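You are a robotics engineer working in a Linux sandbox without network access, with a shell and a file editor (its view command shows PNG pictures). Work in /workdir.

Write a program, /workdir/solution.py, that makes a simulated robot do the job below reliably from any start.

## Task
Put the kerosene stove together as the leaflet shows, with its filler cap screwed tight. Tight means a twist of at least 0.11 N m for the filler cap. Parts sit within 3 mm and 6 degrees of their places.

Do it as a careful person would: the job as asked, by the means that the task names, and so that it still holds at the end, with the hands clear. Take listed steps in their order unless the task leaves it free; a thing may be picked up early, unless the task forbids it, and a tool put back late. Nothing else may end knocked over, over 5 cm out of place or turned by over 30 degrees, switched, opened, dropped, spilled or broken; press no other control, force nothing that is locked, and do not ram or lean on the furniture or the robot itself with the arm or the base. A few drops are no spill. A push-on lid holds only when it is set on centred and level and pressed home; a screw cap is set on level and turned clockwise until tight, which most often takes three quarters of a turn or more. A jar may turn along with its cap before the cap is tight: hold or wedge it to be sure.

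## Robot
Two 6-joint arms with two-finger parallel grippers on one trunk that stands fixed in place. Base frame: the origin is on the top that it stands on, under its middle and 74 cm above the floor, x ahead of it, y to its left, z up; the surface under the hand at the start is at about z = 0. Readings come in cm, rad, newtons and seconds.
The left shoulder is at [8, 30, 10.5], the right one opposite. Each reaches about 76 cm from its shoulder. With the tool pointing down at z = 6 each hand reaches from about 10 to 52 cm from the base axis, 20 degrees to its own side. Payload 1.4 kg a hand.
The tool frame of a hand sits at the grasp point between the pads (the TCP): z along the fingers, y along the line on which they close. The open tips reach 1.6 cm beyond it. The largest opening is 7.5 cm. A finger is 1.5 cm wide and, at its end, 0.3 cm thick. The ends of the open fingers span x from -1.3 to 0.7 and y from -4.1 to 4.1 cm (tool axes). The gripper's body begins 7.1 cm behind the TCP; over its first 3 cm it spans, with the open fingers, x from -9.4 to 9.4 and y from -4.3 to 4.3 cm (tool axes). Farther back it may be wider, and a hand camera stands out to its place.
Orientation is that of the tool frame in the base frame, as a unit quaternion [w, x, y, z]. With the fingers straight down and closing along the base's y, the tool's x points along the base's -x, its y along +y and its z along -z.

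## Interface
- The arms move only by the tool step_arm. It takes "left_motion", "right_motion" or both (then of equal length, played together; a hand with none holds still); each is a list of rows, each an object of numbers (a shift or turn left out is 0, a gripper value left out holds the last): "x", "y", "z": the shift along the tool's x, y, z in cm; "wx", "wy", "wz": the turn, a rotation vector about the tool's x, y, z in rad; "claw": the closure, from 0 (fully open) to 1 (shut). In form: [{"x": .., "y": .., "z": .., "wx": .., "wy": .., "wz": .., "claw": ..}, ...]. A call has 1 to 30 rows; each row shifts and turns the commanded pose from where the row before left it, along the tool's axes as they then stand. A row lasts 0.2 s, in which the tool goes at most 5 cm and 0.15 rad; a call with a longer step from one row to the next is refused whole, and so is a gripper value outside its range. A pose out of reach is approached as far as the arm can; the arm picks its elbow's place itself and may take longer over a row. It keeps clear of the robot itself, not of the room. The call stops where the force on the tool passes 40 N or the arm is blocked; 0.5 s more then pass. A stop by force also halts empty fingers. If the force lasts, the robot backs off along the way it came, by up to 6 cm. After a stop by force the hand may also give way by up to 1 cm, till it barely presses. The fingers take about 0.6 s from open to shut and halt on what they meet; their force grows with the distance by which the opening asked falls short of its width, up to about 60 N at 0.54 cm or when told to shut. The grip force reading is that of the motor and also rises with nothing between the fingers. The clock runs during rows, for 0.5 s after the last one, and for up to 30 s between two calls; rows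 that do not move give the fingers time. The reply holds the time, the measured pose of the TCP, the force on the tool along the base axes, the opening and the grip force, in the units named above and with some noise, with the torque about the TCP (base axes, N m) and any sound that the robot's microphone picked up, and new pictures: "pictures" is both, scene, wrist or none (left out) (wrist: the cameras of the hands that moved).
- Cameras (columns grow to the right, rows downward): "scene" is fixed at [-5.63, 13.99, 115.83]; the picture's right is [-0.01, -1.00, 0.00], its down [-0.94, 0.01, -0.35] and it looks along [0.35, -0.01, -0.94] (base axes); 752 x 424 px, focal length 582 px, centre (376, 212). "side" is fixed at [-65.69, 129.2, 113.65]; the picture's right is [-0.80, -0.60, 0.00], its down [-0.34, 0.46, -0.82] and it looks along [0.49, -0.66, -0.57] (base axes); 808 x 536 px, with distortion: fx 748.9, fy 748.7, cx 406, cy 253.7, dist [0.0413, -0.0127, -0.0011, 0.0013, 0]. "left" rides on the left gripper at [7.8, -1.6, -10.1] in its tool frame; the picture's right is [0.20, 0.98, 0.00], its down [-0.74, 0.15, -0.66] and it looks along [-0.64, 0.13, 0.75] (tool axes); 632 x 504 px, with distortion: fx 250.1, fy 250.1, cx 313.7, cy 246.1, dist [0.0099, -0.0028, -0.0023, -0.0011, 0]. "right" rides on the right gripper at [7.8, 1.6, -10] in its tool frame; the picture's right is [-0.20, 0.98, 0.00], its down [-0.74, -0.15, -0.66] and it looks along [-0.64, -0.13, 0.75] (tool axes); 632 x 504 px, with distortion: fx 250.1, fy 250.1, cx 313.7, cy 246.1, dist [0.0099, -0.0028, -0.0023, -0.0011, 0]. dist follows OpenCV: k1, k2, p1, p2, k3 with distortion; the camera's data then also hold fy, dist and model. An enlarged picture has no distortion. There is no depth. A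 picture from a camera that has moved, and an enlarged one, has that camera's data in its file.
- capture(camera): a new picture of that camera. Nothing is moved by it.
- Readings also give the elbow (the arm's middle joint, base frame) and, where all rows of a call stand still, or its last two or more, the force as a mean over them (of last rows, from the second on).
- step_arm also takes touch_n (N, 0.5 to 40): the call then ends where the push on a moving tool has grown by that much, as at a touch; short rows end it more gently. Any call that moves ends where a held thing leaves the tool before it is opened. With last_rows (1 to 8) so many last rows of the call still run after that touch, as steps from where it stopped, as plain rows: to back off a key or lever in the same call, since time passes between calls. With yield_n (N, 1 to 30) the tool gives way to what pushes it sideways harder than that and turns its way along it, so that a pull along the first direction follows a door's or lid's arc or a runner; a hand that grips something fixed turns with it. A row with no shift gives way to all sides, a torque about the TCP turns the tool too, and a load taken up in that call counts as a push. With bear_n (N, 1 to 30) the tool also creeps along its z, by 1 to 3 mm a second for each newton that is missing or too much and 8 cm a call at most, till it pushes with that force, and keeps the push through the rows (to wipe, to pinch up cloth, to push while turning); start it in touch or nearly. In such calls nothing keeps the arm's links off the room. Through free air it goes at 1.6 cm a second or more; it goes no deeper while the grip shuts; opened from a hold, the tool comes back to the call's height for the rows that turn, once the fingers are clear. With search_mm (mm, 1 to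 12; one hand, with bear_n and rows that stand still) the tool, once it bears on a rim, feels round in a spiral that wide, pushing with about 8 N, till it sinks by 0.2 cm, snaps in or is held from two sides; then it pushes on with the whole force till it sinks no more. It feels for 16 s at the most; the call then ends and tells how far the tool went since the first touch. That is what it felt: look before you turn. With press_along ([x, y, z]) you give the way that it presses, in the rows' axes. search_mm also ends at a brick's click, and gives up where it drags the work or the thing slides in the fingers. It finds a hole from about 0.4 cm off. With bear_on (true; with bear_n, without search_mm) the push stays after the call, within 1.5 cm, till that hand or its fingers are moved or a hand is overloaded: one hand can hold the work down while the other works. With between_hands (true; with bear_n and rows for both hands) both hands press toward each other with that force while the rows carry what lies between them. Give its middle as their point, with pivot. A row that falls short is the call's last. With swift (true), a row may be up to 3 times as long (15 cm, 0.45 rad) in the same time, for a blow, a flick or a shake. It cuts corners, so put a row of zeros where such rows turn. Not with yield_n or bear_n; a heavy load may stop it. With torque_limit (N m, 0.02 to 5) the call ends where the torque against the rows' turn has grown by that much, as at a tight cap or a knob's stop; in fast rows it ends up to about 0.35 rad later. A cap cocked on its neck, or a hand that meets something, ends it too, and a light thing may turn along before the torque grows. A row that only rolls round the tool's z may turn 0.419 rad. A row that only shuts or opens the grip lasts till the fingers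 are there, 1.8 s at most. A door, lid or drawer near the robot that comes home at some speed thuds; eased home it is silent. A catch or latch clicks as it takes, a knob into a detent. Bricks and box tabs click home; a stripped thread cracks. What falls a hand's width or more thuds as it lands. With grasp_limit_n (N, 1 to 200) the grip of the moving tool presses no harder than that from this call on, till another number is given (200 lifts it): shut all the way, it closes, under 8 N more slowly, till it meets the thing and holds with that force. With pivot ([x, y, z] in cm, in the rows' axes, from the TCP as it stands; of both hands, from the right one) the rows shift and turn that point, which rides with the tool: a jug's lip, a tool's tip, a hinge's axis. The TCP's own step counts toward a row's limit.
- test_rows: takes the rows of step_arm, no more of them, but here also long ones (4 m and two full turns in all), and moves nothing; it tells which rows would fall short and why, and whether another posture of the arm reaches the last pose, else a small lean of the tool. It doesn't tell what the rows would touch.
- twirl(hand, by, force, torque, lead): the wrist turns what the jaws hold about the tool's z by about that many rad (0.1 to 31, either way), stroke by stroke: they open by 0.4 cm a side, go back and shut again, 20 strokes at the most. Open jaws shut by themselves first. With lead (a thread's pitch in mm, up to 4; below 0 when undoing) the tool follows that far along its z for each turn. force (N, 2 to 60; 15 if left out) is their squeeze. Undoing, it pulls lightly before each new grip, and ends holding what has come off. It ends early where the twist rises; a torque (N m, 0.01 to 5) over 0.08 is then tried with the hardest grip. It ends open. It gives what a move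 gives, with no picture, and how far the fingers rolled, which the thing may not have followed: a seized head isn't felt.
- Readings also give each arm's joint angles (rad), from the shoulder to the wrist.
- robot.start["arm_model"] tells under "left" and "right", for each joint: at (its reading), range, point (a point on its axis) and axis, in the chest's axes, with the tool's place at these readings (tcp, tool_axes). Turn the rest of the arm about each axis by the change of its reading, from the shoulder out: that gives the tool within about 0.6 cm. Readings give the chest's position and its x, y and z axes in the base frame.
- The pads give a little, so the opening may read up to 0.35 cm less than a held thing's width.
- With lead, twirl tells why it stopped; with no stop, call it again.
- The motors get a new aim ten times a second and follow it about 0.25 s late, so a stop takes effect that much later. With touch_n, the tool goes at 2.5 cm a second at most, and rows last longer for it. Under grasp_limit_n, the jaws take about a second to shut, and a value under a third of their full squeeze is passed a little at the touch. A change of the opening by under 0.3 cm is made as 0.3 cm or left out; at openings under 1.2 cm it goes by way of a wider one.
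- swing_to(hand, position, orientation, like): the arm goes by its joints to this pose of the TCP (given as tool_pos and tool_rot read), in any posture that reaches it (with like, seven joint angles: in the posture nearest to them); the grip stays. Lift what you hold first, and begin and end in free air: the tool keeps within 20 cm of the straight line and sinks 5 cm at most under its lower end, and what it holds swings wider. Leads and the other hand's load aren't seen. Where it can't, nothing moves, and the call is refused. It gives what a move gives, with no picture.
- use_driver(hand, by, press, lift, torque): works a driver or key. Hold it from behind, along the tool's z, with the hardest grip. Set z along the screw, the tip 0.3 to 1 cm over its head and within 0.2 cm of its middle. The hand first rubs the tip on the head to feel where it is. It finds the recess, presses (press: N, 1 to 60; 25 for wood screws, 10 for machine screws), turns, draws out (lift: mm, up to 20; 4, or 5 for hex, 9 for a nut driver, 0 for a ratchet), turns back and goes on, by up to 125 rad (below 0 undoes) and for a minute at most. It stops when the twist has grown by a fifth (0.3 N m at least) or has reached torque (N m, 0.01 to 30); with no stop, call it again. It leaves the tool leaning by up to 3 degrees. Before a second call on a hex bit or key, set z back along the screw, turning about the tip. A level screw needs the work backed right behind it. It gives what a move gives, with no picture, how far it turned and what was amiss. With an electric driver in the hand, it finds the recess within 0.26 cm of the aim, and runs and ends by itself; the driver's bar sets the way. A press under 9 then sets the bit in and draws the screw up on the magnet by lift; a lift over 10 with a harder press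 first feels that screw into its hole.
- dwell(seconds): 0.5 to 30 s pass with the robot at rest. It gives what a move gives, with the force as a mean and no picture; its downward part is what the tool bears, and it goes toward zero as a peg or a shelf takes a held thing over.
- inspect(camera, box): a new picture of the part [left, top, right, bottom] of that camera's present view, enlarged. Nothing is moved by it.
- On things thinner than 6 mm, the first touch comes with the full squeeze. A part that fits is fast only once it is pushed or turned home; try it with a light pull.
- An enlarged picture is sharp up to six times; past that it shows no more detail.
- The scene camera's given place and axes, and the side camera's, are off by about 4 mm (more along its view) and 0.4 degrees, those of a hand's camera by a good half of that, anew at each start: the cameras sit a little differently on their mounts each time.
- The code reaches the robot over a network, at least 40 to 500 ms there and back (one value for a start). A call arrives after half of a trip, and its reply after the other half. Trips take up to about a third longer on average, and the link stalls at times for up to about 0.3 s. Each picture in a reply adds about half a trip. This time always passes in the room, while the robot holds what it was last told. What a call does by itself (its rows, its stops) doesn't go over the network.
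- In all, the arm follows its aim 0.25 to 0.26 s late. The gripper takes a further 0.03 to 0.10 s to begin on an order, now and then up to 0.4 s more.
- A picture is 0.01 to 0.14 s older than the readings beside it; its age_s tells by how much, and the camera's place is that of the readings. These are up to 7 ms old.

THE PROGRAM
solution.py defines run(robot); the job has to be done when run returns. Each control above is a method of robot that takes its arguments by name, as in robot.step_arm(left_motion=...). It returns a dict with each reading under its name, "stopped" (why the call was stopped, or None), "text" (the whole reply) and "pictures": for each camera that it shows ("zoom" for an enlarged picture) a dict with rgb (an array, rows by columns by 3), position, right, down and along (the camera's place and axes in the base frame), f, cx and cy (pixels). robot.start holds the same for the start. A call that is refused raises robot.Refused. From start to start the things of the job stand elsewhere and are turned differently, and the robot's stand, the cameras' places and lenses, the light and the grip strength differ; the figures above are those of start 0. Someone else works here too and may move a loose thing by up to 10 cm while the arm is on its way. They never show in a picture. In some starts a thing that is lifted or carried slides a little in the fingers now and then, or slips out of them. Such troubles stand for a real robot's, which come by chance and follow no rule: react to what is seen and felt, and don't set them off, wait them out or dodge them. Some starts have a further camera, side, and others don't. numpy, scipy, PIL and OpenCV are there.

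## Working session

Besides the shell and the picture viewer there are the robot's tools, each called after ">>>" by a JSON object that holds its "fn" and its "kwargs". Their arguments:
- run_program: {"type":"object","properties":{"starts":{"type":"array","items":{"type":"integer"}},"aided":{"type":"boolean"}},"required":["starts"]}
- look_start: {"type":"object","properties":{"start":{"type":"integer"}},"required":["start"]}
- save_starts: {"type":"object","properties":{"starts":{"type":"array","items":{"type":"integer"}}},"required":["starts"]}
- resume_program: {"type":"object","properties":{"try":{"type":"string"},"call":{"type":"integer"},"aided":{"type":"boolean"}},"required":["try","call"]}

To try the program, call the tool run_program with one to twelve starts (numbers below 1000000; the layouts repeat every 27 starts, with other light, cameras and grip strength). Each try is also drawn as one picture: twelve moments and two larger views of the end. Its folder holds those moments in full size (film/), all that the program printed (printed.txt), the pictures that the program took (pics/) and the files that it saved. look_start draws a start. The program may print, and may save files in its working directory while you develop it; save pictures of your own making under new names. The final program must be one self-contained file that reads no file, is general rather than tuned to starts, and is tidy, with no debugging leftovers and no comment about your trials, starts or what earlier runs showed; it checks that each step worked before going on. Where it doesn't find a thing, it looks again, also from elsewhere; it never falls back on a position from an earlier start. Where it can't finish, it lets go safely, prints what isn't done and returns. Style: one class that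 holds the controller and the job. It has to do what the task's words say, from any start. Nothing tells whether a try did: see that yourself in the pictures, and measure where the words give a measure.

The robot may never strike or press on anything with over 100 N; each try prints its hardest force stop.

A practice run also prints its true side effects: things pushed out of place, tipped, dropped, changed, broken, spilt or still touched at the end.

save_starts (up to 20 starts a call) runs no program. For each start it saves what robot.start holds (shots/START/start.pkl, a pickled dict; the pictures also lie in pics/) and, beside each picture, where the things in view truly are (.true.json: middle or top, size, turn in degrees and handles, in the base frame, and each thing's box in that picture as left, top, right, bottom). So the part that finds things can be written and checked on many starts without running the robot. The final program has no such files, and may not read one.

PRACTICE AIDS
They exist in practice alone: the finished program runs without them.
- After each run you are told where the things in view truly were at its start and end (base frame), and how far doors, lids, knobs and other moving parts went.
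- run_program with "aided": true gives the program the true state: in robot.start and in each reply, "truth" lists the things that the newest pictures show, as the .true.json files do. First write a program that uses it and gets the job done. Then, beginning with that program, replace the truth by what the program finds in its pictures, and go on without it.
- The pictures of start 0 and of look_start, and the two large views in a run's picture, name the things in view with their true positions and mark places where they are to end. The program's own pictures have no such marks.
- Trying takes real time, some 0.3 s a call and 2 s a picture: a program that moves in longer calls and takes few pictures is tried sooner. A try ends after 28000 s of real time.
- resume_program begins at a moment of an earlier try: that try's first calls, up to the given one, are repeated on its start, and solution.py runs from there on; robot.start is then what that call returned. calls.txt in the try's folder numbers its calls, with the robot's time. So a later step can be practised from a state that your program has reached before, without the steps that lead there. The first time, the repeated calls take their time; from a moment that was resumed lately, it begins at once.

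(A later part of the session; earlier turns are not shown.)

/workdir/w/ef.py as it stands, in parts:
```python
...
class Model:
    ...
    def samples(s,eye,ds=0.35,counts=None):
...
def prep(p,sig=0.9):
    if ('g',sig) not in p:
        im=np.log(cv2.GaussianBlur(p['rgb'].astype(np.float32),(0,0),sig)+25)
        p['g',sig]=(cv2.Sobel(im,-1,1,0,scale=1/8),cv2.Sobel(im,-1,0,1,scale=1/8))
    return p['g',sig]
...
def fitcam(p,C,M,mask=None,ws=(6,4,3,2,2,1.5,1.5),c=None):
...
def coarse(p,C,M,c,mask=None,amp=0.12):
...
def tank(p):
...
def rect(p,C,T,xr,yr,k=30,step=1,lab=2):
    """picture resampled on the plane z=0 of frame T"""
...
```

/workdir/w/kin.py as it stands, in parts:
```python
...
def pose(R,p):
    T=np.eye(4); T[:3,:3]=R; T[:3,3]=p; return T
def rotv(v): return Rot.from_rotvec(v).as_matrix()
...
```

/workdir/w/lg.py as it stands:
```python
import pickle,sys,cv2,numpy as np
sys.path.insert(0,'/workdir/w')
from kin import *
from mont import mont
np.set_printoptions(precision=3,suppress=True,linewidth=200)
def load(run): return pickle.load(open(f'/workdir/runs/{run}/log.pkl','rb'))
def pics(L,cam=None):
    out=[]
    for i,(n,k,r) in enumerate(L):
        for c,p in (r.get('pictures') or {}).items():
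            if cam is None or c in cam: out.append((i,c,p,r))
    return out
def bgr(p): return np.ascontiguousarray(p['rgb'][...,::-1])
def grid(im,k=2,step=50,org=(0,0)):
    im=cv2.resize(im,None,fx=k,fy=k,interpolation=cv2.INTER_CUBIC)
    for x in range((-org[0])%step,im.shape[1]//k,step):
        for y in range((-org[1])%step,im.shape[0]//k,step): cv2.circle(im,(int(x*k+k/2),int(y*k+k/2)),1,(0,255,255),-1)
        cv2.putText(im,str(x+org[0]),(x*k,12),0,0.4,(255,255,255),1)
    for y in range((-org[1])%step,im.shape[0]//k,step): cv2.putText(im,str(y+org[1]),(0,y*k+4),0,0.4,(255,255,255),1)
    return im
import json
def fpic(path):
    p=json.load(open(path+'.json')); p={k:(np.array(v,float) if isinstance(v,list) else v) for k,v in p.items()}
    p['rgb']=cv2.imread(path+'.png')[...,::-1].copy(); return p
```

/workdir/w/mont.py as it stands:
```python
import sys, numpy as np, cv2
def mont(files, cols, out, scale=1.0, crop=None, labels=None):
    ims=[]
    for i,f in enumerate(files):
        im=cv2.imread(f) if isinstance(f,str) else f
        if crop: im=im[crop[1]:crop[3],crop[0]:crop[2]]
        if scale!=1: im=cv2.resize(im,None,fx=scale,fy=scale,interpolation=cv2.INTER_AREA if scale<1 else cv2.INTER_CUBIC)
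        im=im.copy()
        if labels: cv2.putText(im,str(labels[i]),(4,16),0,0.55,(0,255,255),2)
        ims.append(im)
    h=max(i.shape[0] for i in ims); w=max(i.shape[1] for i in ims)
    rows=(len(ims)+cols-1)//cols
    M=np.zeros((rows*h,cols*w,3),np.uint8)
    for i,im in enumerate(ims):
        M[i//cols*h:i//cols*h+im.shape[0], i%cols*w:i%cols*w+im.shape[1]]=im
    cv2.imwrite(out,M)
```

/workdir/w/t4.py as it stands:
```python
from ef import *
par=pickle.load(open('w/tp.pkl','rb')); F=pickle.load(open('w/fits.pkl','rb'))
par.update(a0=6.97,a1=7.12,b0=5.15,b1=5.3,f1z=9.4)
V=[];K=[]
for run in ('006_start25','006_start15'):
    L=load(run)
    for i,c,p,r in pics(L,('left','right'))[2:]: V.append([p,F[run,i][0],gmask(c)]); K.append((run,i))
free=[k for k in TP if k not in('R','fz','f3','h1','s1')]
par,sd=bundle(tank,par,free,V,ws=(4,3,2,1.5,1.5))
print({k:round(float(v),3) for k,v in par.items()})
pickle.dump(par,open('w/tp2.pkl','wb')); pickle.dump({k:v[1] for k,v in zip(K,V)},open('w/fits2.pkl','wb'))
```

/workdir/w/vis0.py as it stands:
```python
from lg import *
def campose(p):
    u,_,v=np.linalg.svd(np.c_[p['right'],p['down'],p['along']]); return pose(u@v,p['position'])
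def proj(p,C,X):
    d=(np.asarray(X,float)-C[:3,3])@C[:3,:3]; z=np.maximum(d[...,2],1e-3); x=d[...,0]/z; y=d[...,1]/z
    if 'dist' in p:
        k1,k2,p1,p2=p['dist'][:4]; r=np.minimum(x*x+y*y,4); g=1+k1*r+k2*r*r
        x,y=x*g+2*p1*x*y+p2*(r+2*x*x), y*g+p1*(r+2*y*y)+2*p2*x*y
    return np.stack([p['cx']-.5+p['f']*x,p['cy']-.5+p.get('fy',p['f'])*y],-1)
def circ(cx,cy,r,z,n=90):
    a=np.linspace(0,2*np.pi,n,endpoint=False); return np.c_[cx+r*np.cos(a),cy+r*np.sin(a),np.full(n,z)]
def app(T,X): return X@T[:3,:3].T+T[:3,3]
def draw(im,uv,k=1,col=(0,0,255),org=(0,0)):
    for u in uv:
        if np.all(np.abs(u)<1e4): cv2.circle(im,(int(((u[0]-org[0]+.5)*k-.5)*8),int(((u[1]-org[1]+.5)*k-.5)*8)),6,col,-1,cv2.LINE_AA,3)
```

View /workdir/w/m1.png

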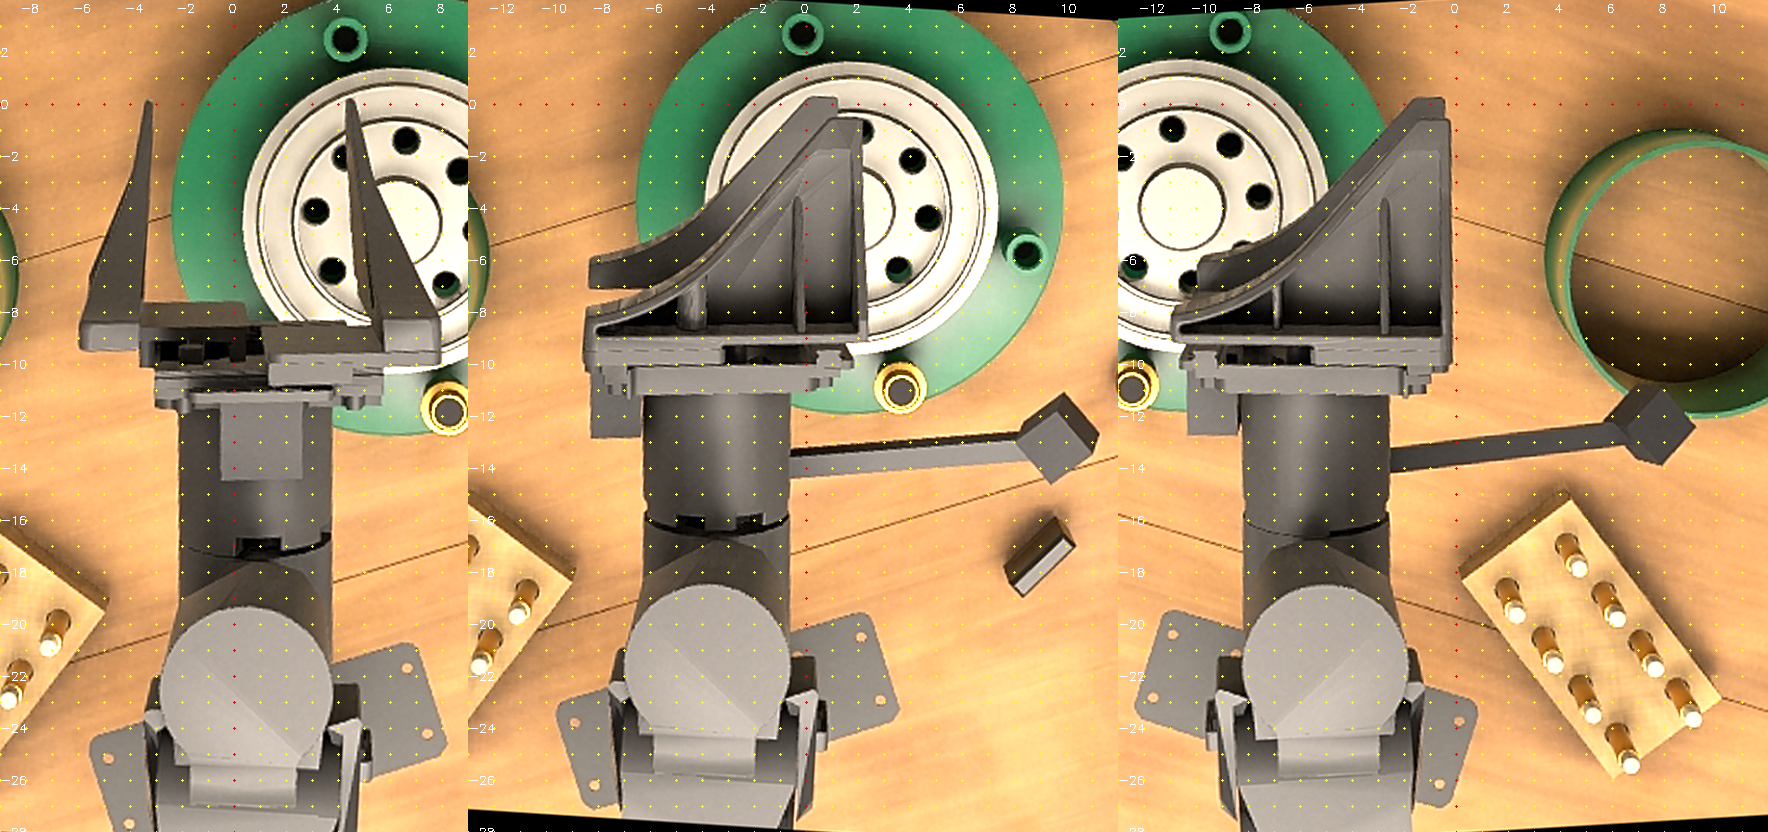

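```bash
cd /workdir
python3 -c "
import sys; sys.path.insert(0,'w')
from lg import *
L=load('007_start10'); P=pics(L,('zoom',))
mont([bgr(P[k][2]) for k in (20,21,19,26,27,15)],3,'w/m1.png',0.8)
"
```

```text
(no output)
```

View /workdir/w/m1.png

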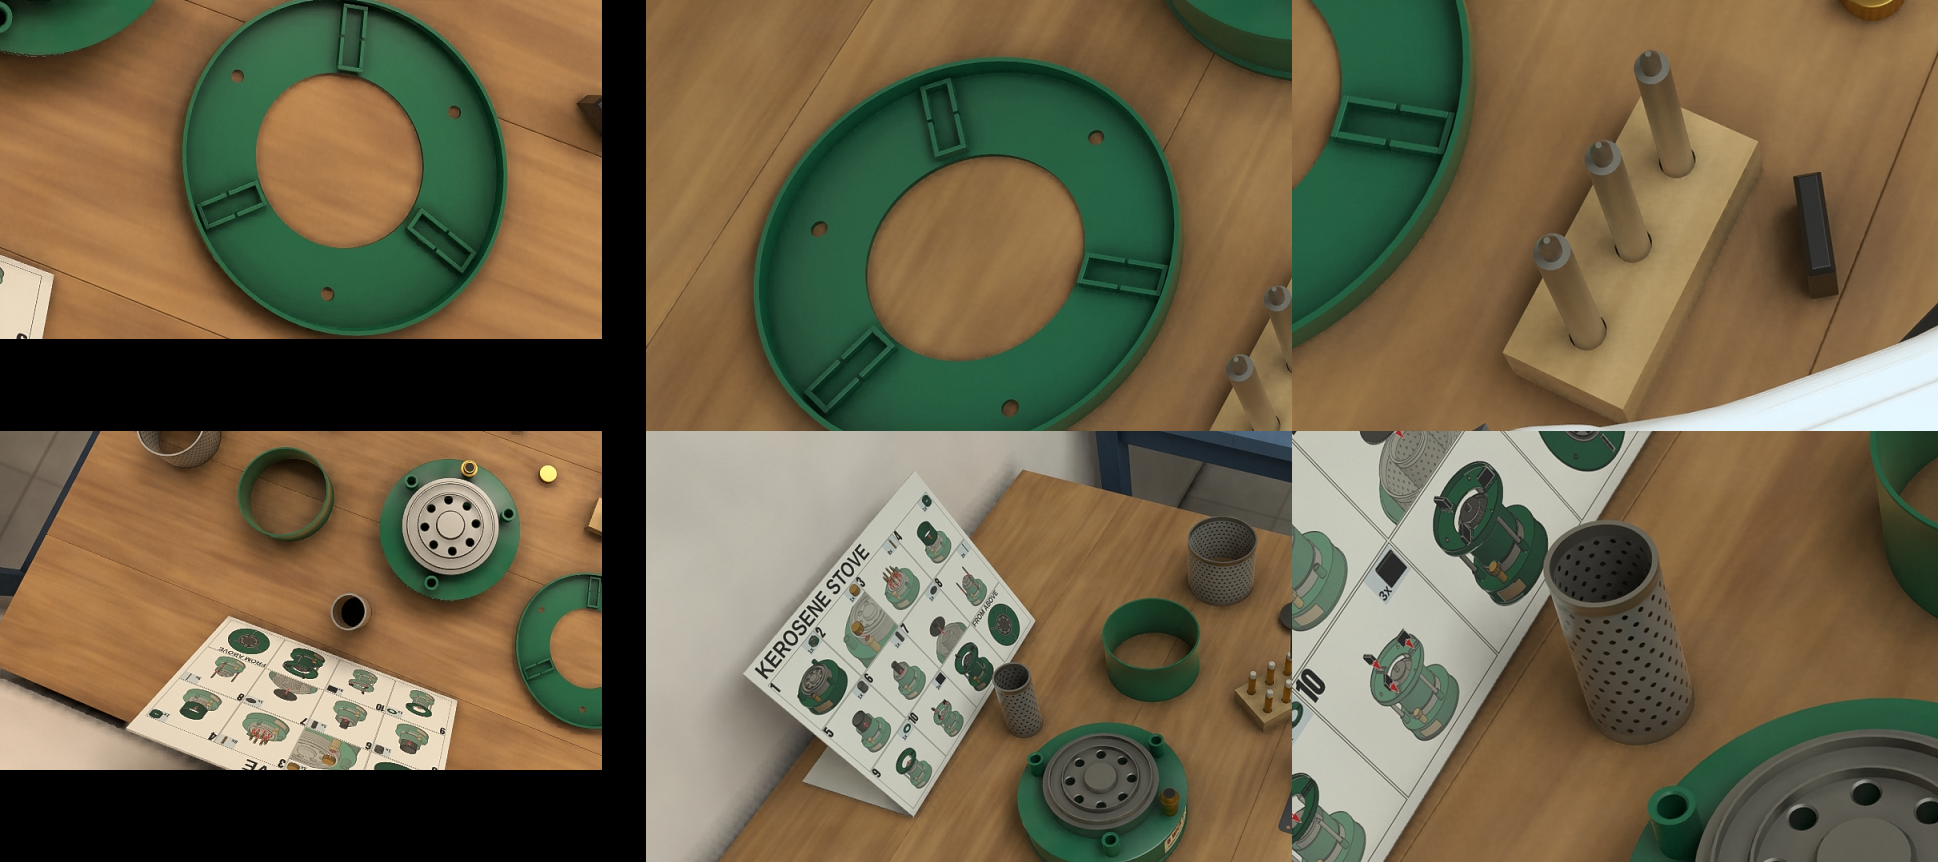

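```bash
cd /workdir; python3 - <<'E'
import re
s=open('w/ef.py').read()
s=s.replace("im=np.log(cv2.GaussianBlur(p['rgb'].astype(np.float32),(0,0),sig)+25)\n        p['g',sig]=(cv2.Sobel(im,-1,1,0,scale=1/8),cv2.Sobel(im,-1,0,1,scale=1/8))",
"im=cv2.GaussianBlur(p['rgb'].astype(np.float32),(0,0),sig); b=cv2.GaussianBlur(im.mean(-1),(0,0),10)[...,None]+25\n        p['g',sig]=(cv2.Sobel(im,-1,1,0,scale=1/8)/b,cv2.Sobel(im,-1,0,1,scale=1/8)/b)")
open('w/ef.py','w').write(s)
E
python3 w/t4.py
cat > w/t6.py <<'E'
from ef import *
from scipy.optimize import least_squares
L=load('007_start10'); P=pics(L,('zoom',)); par=pickle.load(open('w/tp2.pkl','rb')); M=tank(par)
T=pose(rz(np.radians(-88)),[34.1,-14,0]); cams=[]
for k in (6,7):
    p=P[k][2]; C0=inv(T)@campose(p); C=coarse(p,C0,M,np.array([0,0,8.]),amp=.03); C,q,n=fitcam(p,C,M)
    # pure rotation of the camera that gives the same picture of the tank
    X=M.samples(C[:3,3])[0]; u=proj(p,C,X)
    f=lambda x:np.r_[(proj(p,C0@pose(rotv(x[:3]),x[3:6]),app(pose(rz(x[6]),0),X))-u).ravel()*.1,x[:3]/.007,x[3:6]/.4,x[6]/.005]
    x=least_squares(f,np.zeros(7)).x; print(q,x); cams.append(T@C0@pose(rotv(x[:3]),x[3:6]))
pickle.dump(cams,open('w/cams10.pkl','wb'))
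def vert(k,c,xr,yr,s):
    p=P[k][2]; C=cams[k%2]; a=np.arctan2(c[1]-C[1,3],c[0]-C[0,3])
    return rect(p,C,pose(rz(a)@np.array([[0,0,-1],[-1,0,0],[0,1,0.]]),[c[0],c[1],0]),xr,yr,s,lab=1)
def back(k,uv,z):
    p=P[k][2]; C=cams[k%2]; d=C[:3,:3]@[(uv[0]+.5-p['cx'])/p['f'],(uv[1]+.5-p['cy'])/p['f'],1]; return C[:3,3]+d*(z-C[2,3])/d[2]
ims=[vert(9,(14.4,-50.1),(-2,2),(0,9),90),vert(19,(22.5,15.2),(-2,2),(8,17),90),vert(17,(18.5,-61.6),(-4.5,4.5),(-3,6),90)]
cv2.imwrite('w/m1.png',np.hstack(ims))
mont([bgr(P[k][2]) for k in (22,23,8)],3,'w/m0.png',0.8)
E
python3 w/t6.py
```

```text
{'R': 12.0, 'Z': 6.074, 'Rb': 8.039, 'Zb': 8.703, 'a0': 7.029, 'a1': 7.077, 'a2': 7.332, 'az': 9.408, 'b0': 5.2, 'b1': 5.238, 'b2': 5.489, 'bz': 9.382, 'c1': 2.18, 'c2': 2.424, 'cz': 9.638, 'hr': 4.259, 'h1': 0.76, 'h0': 0.64, 'hz': 8.619, 'sr': 9.925, 's2': 1.126, 's1': 0.85, 's0': 0.697, 'sz': 9.141, 's0z': 9.048, 'fr': 10.129, 'f0': 0.778, 'f1': 1.383, 'f1z': 9.334, 'f2': 1.108, 'fz': 10.4, 'f3': 1.0}
0.5695812807881774 [-0.001 -0.003 -0.001 -0.002 -0.107  0.098 -0.001]
0.7165251469627695 [-0.004 -0.002 -0.006 -0.022  0.01   0.724 -0.004]
```

View /workdir/w/m1.png

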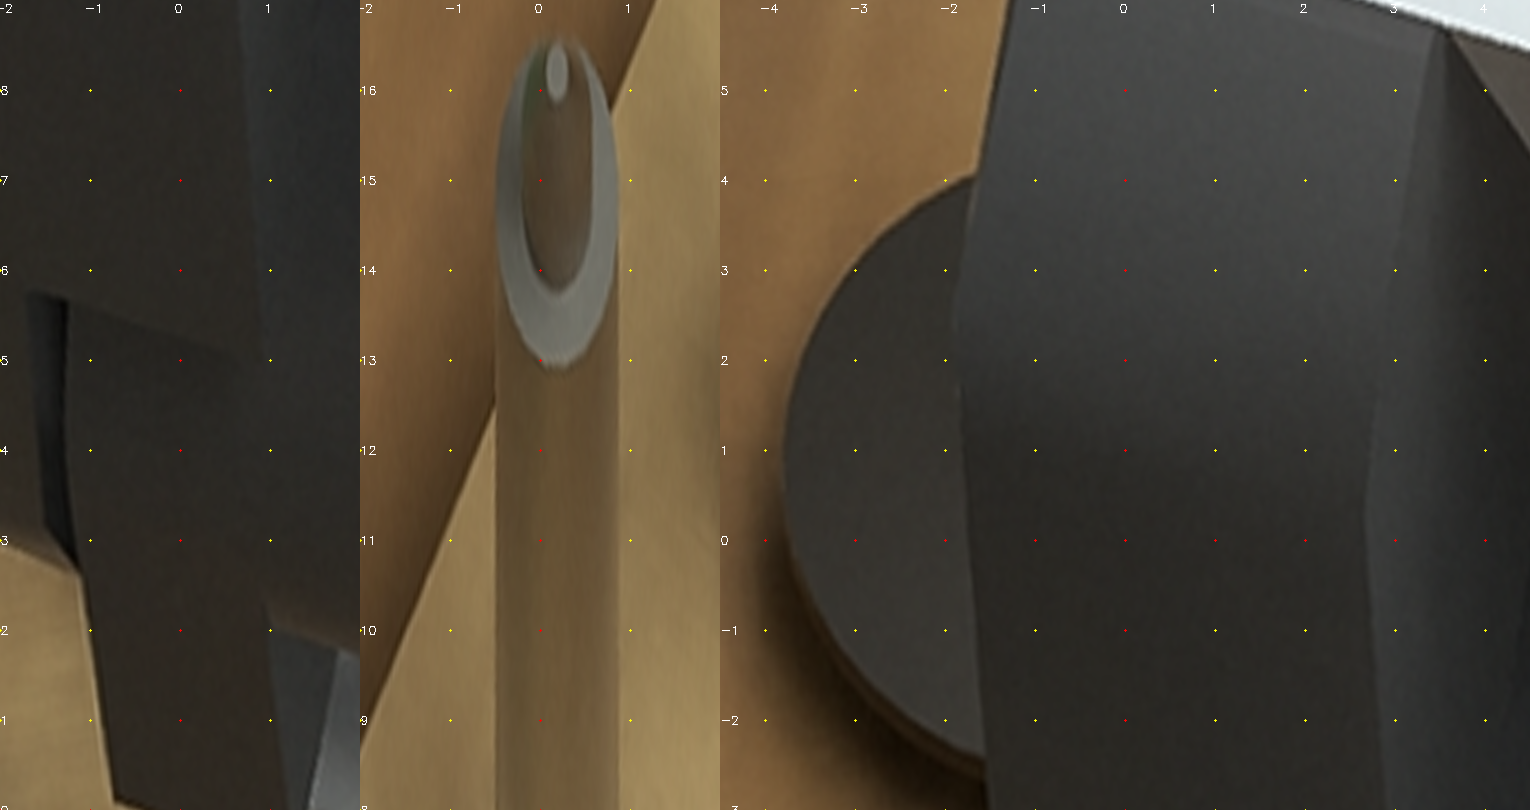

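View /workdir/w/m0.png

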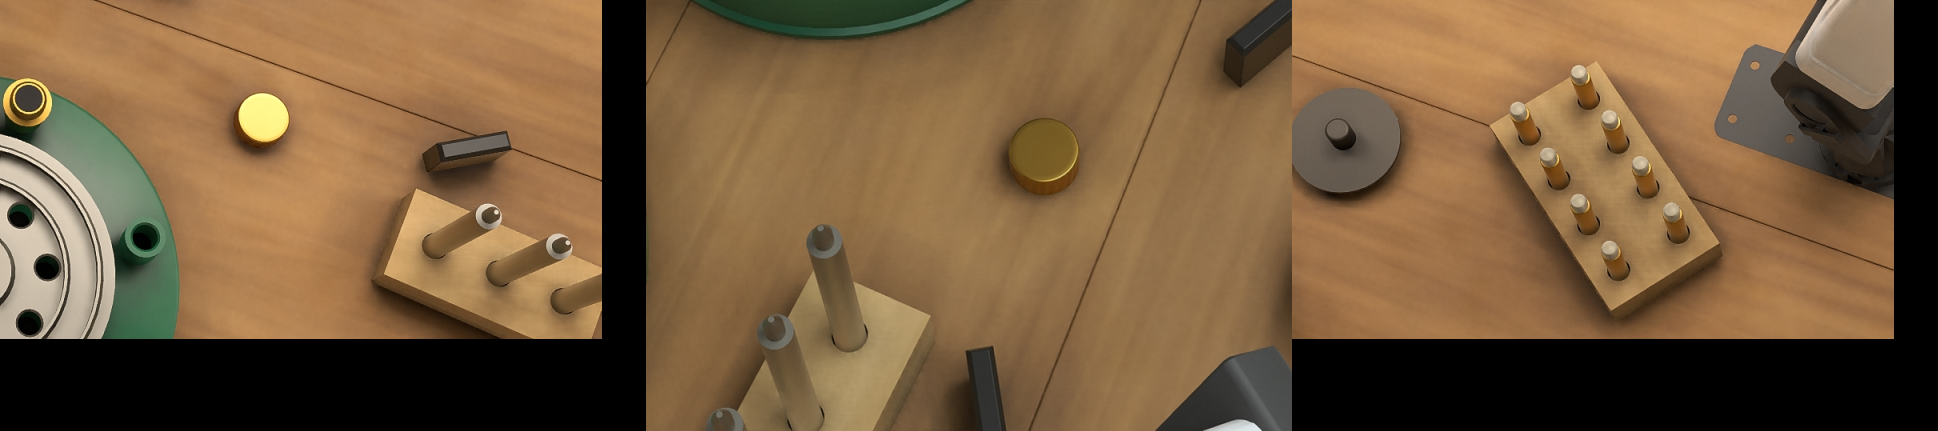

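```bash
cd /workdir; ls; ls w runs; cat w/kin.py; cat w/dev.py
```

```text
pics
runs
shots
solution.py
start0
w
runs:
003_start22
004_start22
005_start25
006_start15
006_start25
007_start10

w:
__pycache__
cams10.pkl
dev.py
ef.py
fits.pkl
fits2.pkl
kin.py
lg.py
m0.png
m1.png
m2.png
mont.py
s_geo.py
t1.py
t2.py
t3.py
t4.py
t5.py
t6.py
tab.py
tp.pkl
tp2.pkl
vis0.py
import numpy as np
from scipy.spatial.transform import Rotation as Rot
def pose(R,p):
    T=np.eye(4); T[:3,:3]=R; T[:3,3]=p; return T
def rotv(v): return Rot.from_rotvec(v).as_matrix()
def logr(R): return Rot.from_matrix(R).as_rotvec()
def rx(a): return rotv([a,0,0])
def ry(a): return rotv([0,a,0])
def rz(a): return rotv([0,0,a])
def inv(T): return pose(T[:3,:3].T,-T[:3,:3].T@T[:3,3])
def qmat(q): return Rot.from_quat([q[1],q[2],q[3],q[0]]).as_matrix()
def read_pose(r,h): return pose(qmat(r[h+'_tool_rot']),r[h+'_tool_pos'])
BASE={'left':np.array([6.,30,10.5]),'right':np.array([6.,-30,10.5])}
L0,L1,L2,A2,L3,L4,X4=2.0,26.4,25.224,0.2402,7.4,16.63,4.4
def canon(h,j):
    s=-1 if h=='left' else 1
    return np.array([s*j[0],j[1],j[3],j[4],s*(j[5]-np.pi/2),s*j[6]])
def fk(h,q):
    R=rz(q[0]); p=BASE[h]+R@[L0,0,0]
    p=p+R@ry(q[1])@[0,0,L1]
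    p=p+R@ry(q[1]+q[2]-A2)@[0,0,L2]
    R=R@ry(q[1]+q[2]+q[3]); p=p+R@[0,0,L3]
    R=R@rx(q[4])@rz(q[5])
    return pose(R,p+R@[X4,0,L4])
def ik(h,T):
    R=T[:3,:3]; w=T[:3,3]-R@[X4,0,L4]-BASE[h]
    q0=np.arctan2(w[1],w[0]); M=rz(-q0)@R
    z=M[:,2]; pitch=np.arctan2(z[0],z[2])%(2*np.pi); q4=-np.arcsin(z[1])
    N=(ry(pitch)@rx(q4)).T@M; q5=np.arctan2(N[1,0],N[0,0])
    a=np.hypot(w[0],w[1])-L0-L3*np.sin(pitch); b=w[2]-L3*np.cos(pitch)
    c=(a*a+b*b-L1*L1-L2*L2)/(2*L1*L2)
    if abs(c)>1: return None
    e=np.arccos(c); q1=np.arctan2(a,b)-np.arctan2(L2*np.sin(e),L1+L2*np.cos(e))
    q2=e+A2
    return np.array([q0,q1,q2,pitch-q1-q2,q4,q5])
LO=np.array([-2.58,-1.536,0.30,-1.536,-1.536,-2.059]); HI=np.array([2.58,2.059,3.054,1.536,1.536,2.059])
def ok(q,m=0.02): return q is not None and np.all(q>LO+m) and np.all(q<HI-m)
def tool(p,az,tilt,roll=0):
    return pose(rz(az)@ry(np.pi-tilt)@rz(roll),p)
import numpy as np, pickle, time
from kin import *
np.set_printoptions(precision=3,suppress=True,linewidth=200)
class Dev:
    def __init__(s,robot):
        s.robot=robot; s.r=robot.start; s.log=[('start',{},dict(robot.start))]
        s.cmd={h:read_pose(s.r,h) for h in BASE}
    def call(s,name,**k):
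        t0=time.time()
        r=getattr(s.robot,name)(**k)
        s.dt=time.time()-t0
        if 'left_tool_pos' in r: s.r=r
        s.log.append((name,dict(k,cmd={h:T.copy() for h,T in s.cmd.items()}),dict(r)))
        return r
    def save(s): pickle.dump(s.log,open('log.pkl','wb'))
    def rows(s,h,Ts,claw=None,step=4.5,turn=0.14):
        out=[]; T0=s.cmd[h]
        for T in Ts:
            D=inv(T0)@T; w=logr(D[:3,:3])
            n=int(max(1,np.ceil(np.linalg.norm(D[:3,3])/step),np.ceil(np.linalg.norm(w)/turn)))
            P=T0
            for i in range(1,n+1):
                Q=T0@pose(rotv(w*i/n),D[:3,3]*i/n); d=inv(P)@Q; P=Q
                row=dict(zip(('x','y','z','wx','wy','wz'),map(float,np.r_[d[:3,3],logr(d[:3,:3])])))
                if claw is not None: row['claw']=claw
                out.append(row)
            T0=T
        return out
    def move(s,h,Ts,claw=None,step=4.5,turn=0.14,hold=0,**k):
        if not isinstance(Ts,list): Ts=[Ts]
        rows=s.rows(h,Ts,claw,step,turn)+[{'x':0.0}]*hold; s.cmd[h]=Ts[-1]
        for i in range(0,len(rows),30):
            kk=dict(k)
            if i+30<len(rows): kk.pop('pictures',None)
            r=s.call('step_arm',**{h+'_motion':rows[i:i+30]},**kk)
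            if r['stopped']: print('STOP',r['stopped']); break
        return r
    def jmove(s,h,T,**k):
        a=ik(h,s.cmd[h]); b=ik(h,T); assert ok(b,0),(b,T)
        n=int(np.ceil(np.abs(b-a).max()/0.08))+1
        return s.move(h,[fk(h,a+(b-a)*i/n) for i in range(1,n+1)],**k)
    def q(s,h): return canon(h,s.r[h+'_joint angles'])
    def show(s,h,tag=''):
        M=read_pose(s.r,h); qc=ik(h,s.cmd[h])
        print(tag,'t',s.r['t'],'pos',M[:3,3],'dpos',M[:3,3]-s.cmd[h][:3,3],'dq',(s.q(h)-qc) if qc is not None else None,'F',s.r[h+'_force'],'M',s.r[h+'_wrist_torque'],'w',s.r[h+'_grip_width'],s.r[h+'_finger_force'],'wall %.1f'%s.dt)
def quat(R):
    x=Rot.from_matrix(R).as_quat(); return [float(v) for v in (x[3],x[0],x[1],x[2])]
def zoom(d,cam,c,k):
    p=d.robot.start['pictures'][cam]; H,W=p['rgb'].shape[:2]; v=np.array(c)-p['position']
    u=np.array([p['cx']+p['f']*v@p['right']/(v@p['along']), p['cy']+p['f']*v@p['down']/(v@p['along'])])
    u=np.clip(u,[W/k/2+1,H/k/2+1],[W-W/k/2-1,H-H/k/2-1])
    return d.call('inspect',camera=cam,box=[int(x) for x in (u[0]-W/k/2,u[1]-H/k/2,u[0]+W/k/2,u[1]+H/k/2)])
def swing(d,h,T):
    r=d.call('swing_to',hand=h,position=[float(x) for x in T[:3,3]],orientation=quat(T[:3,:3])); d.cmd[h]=T
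```

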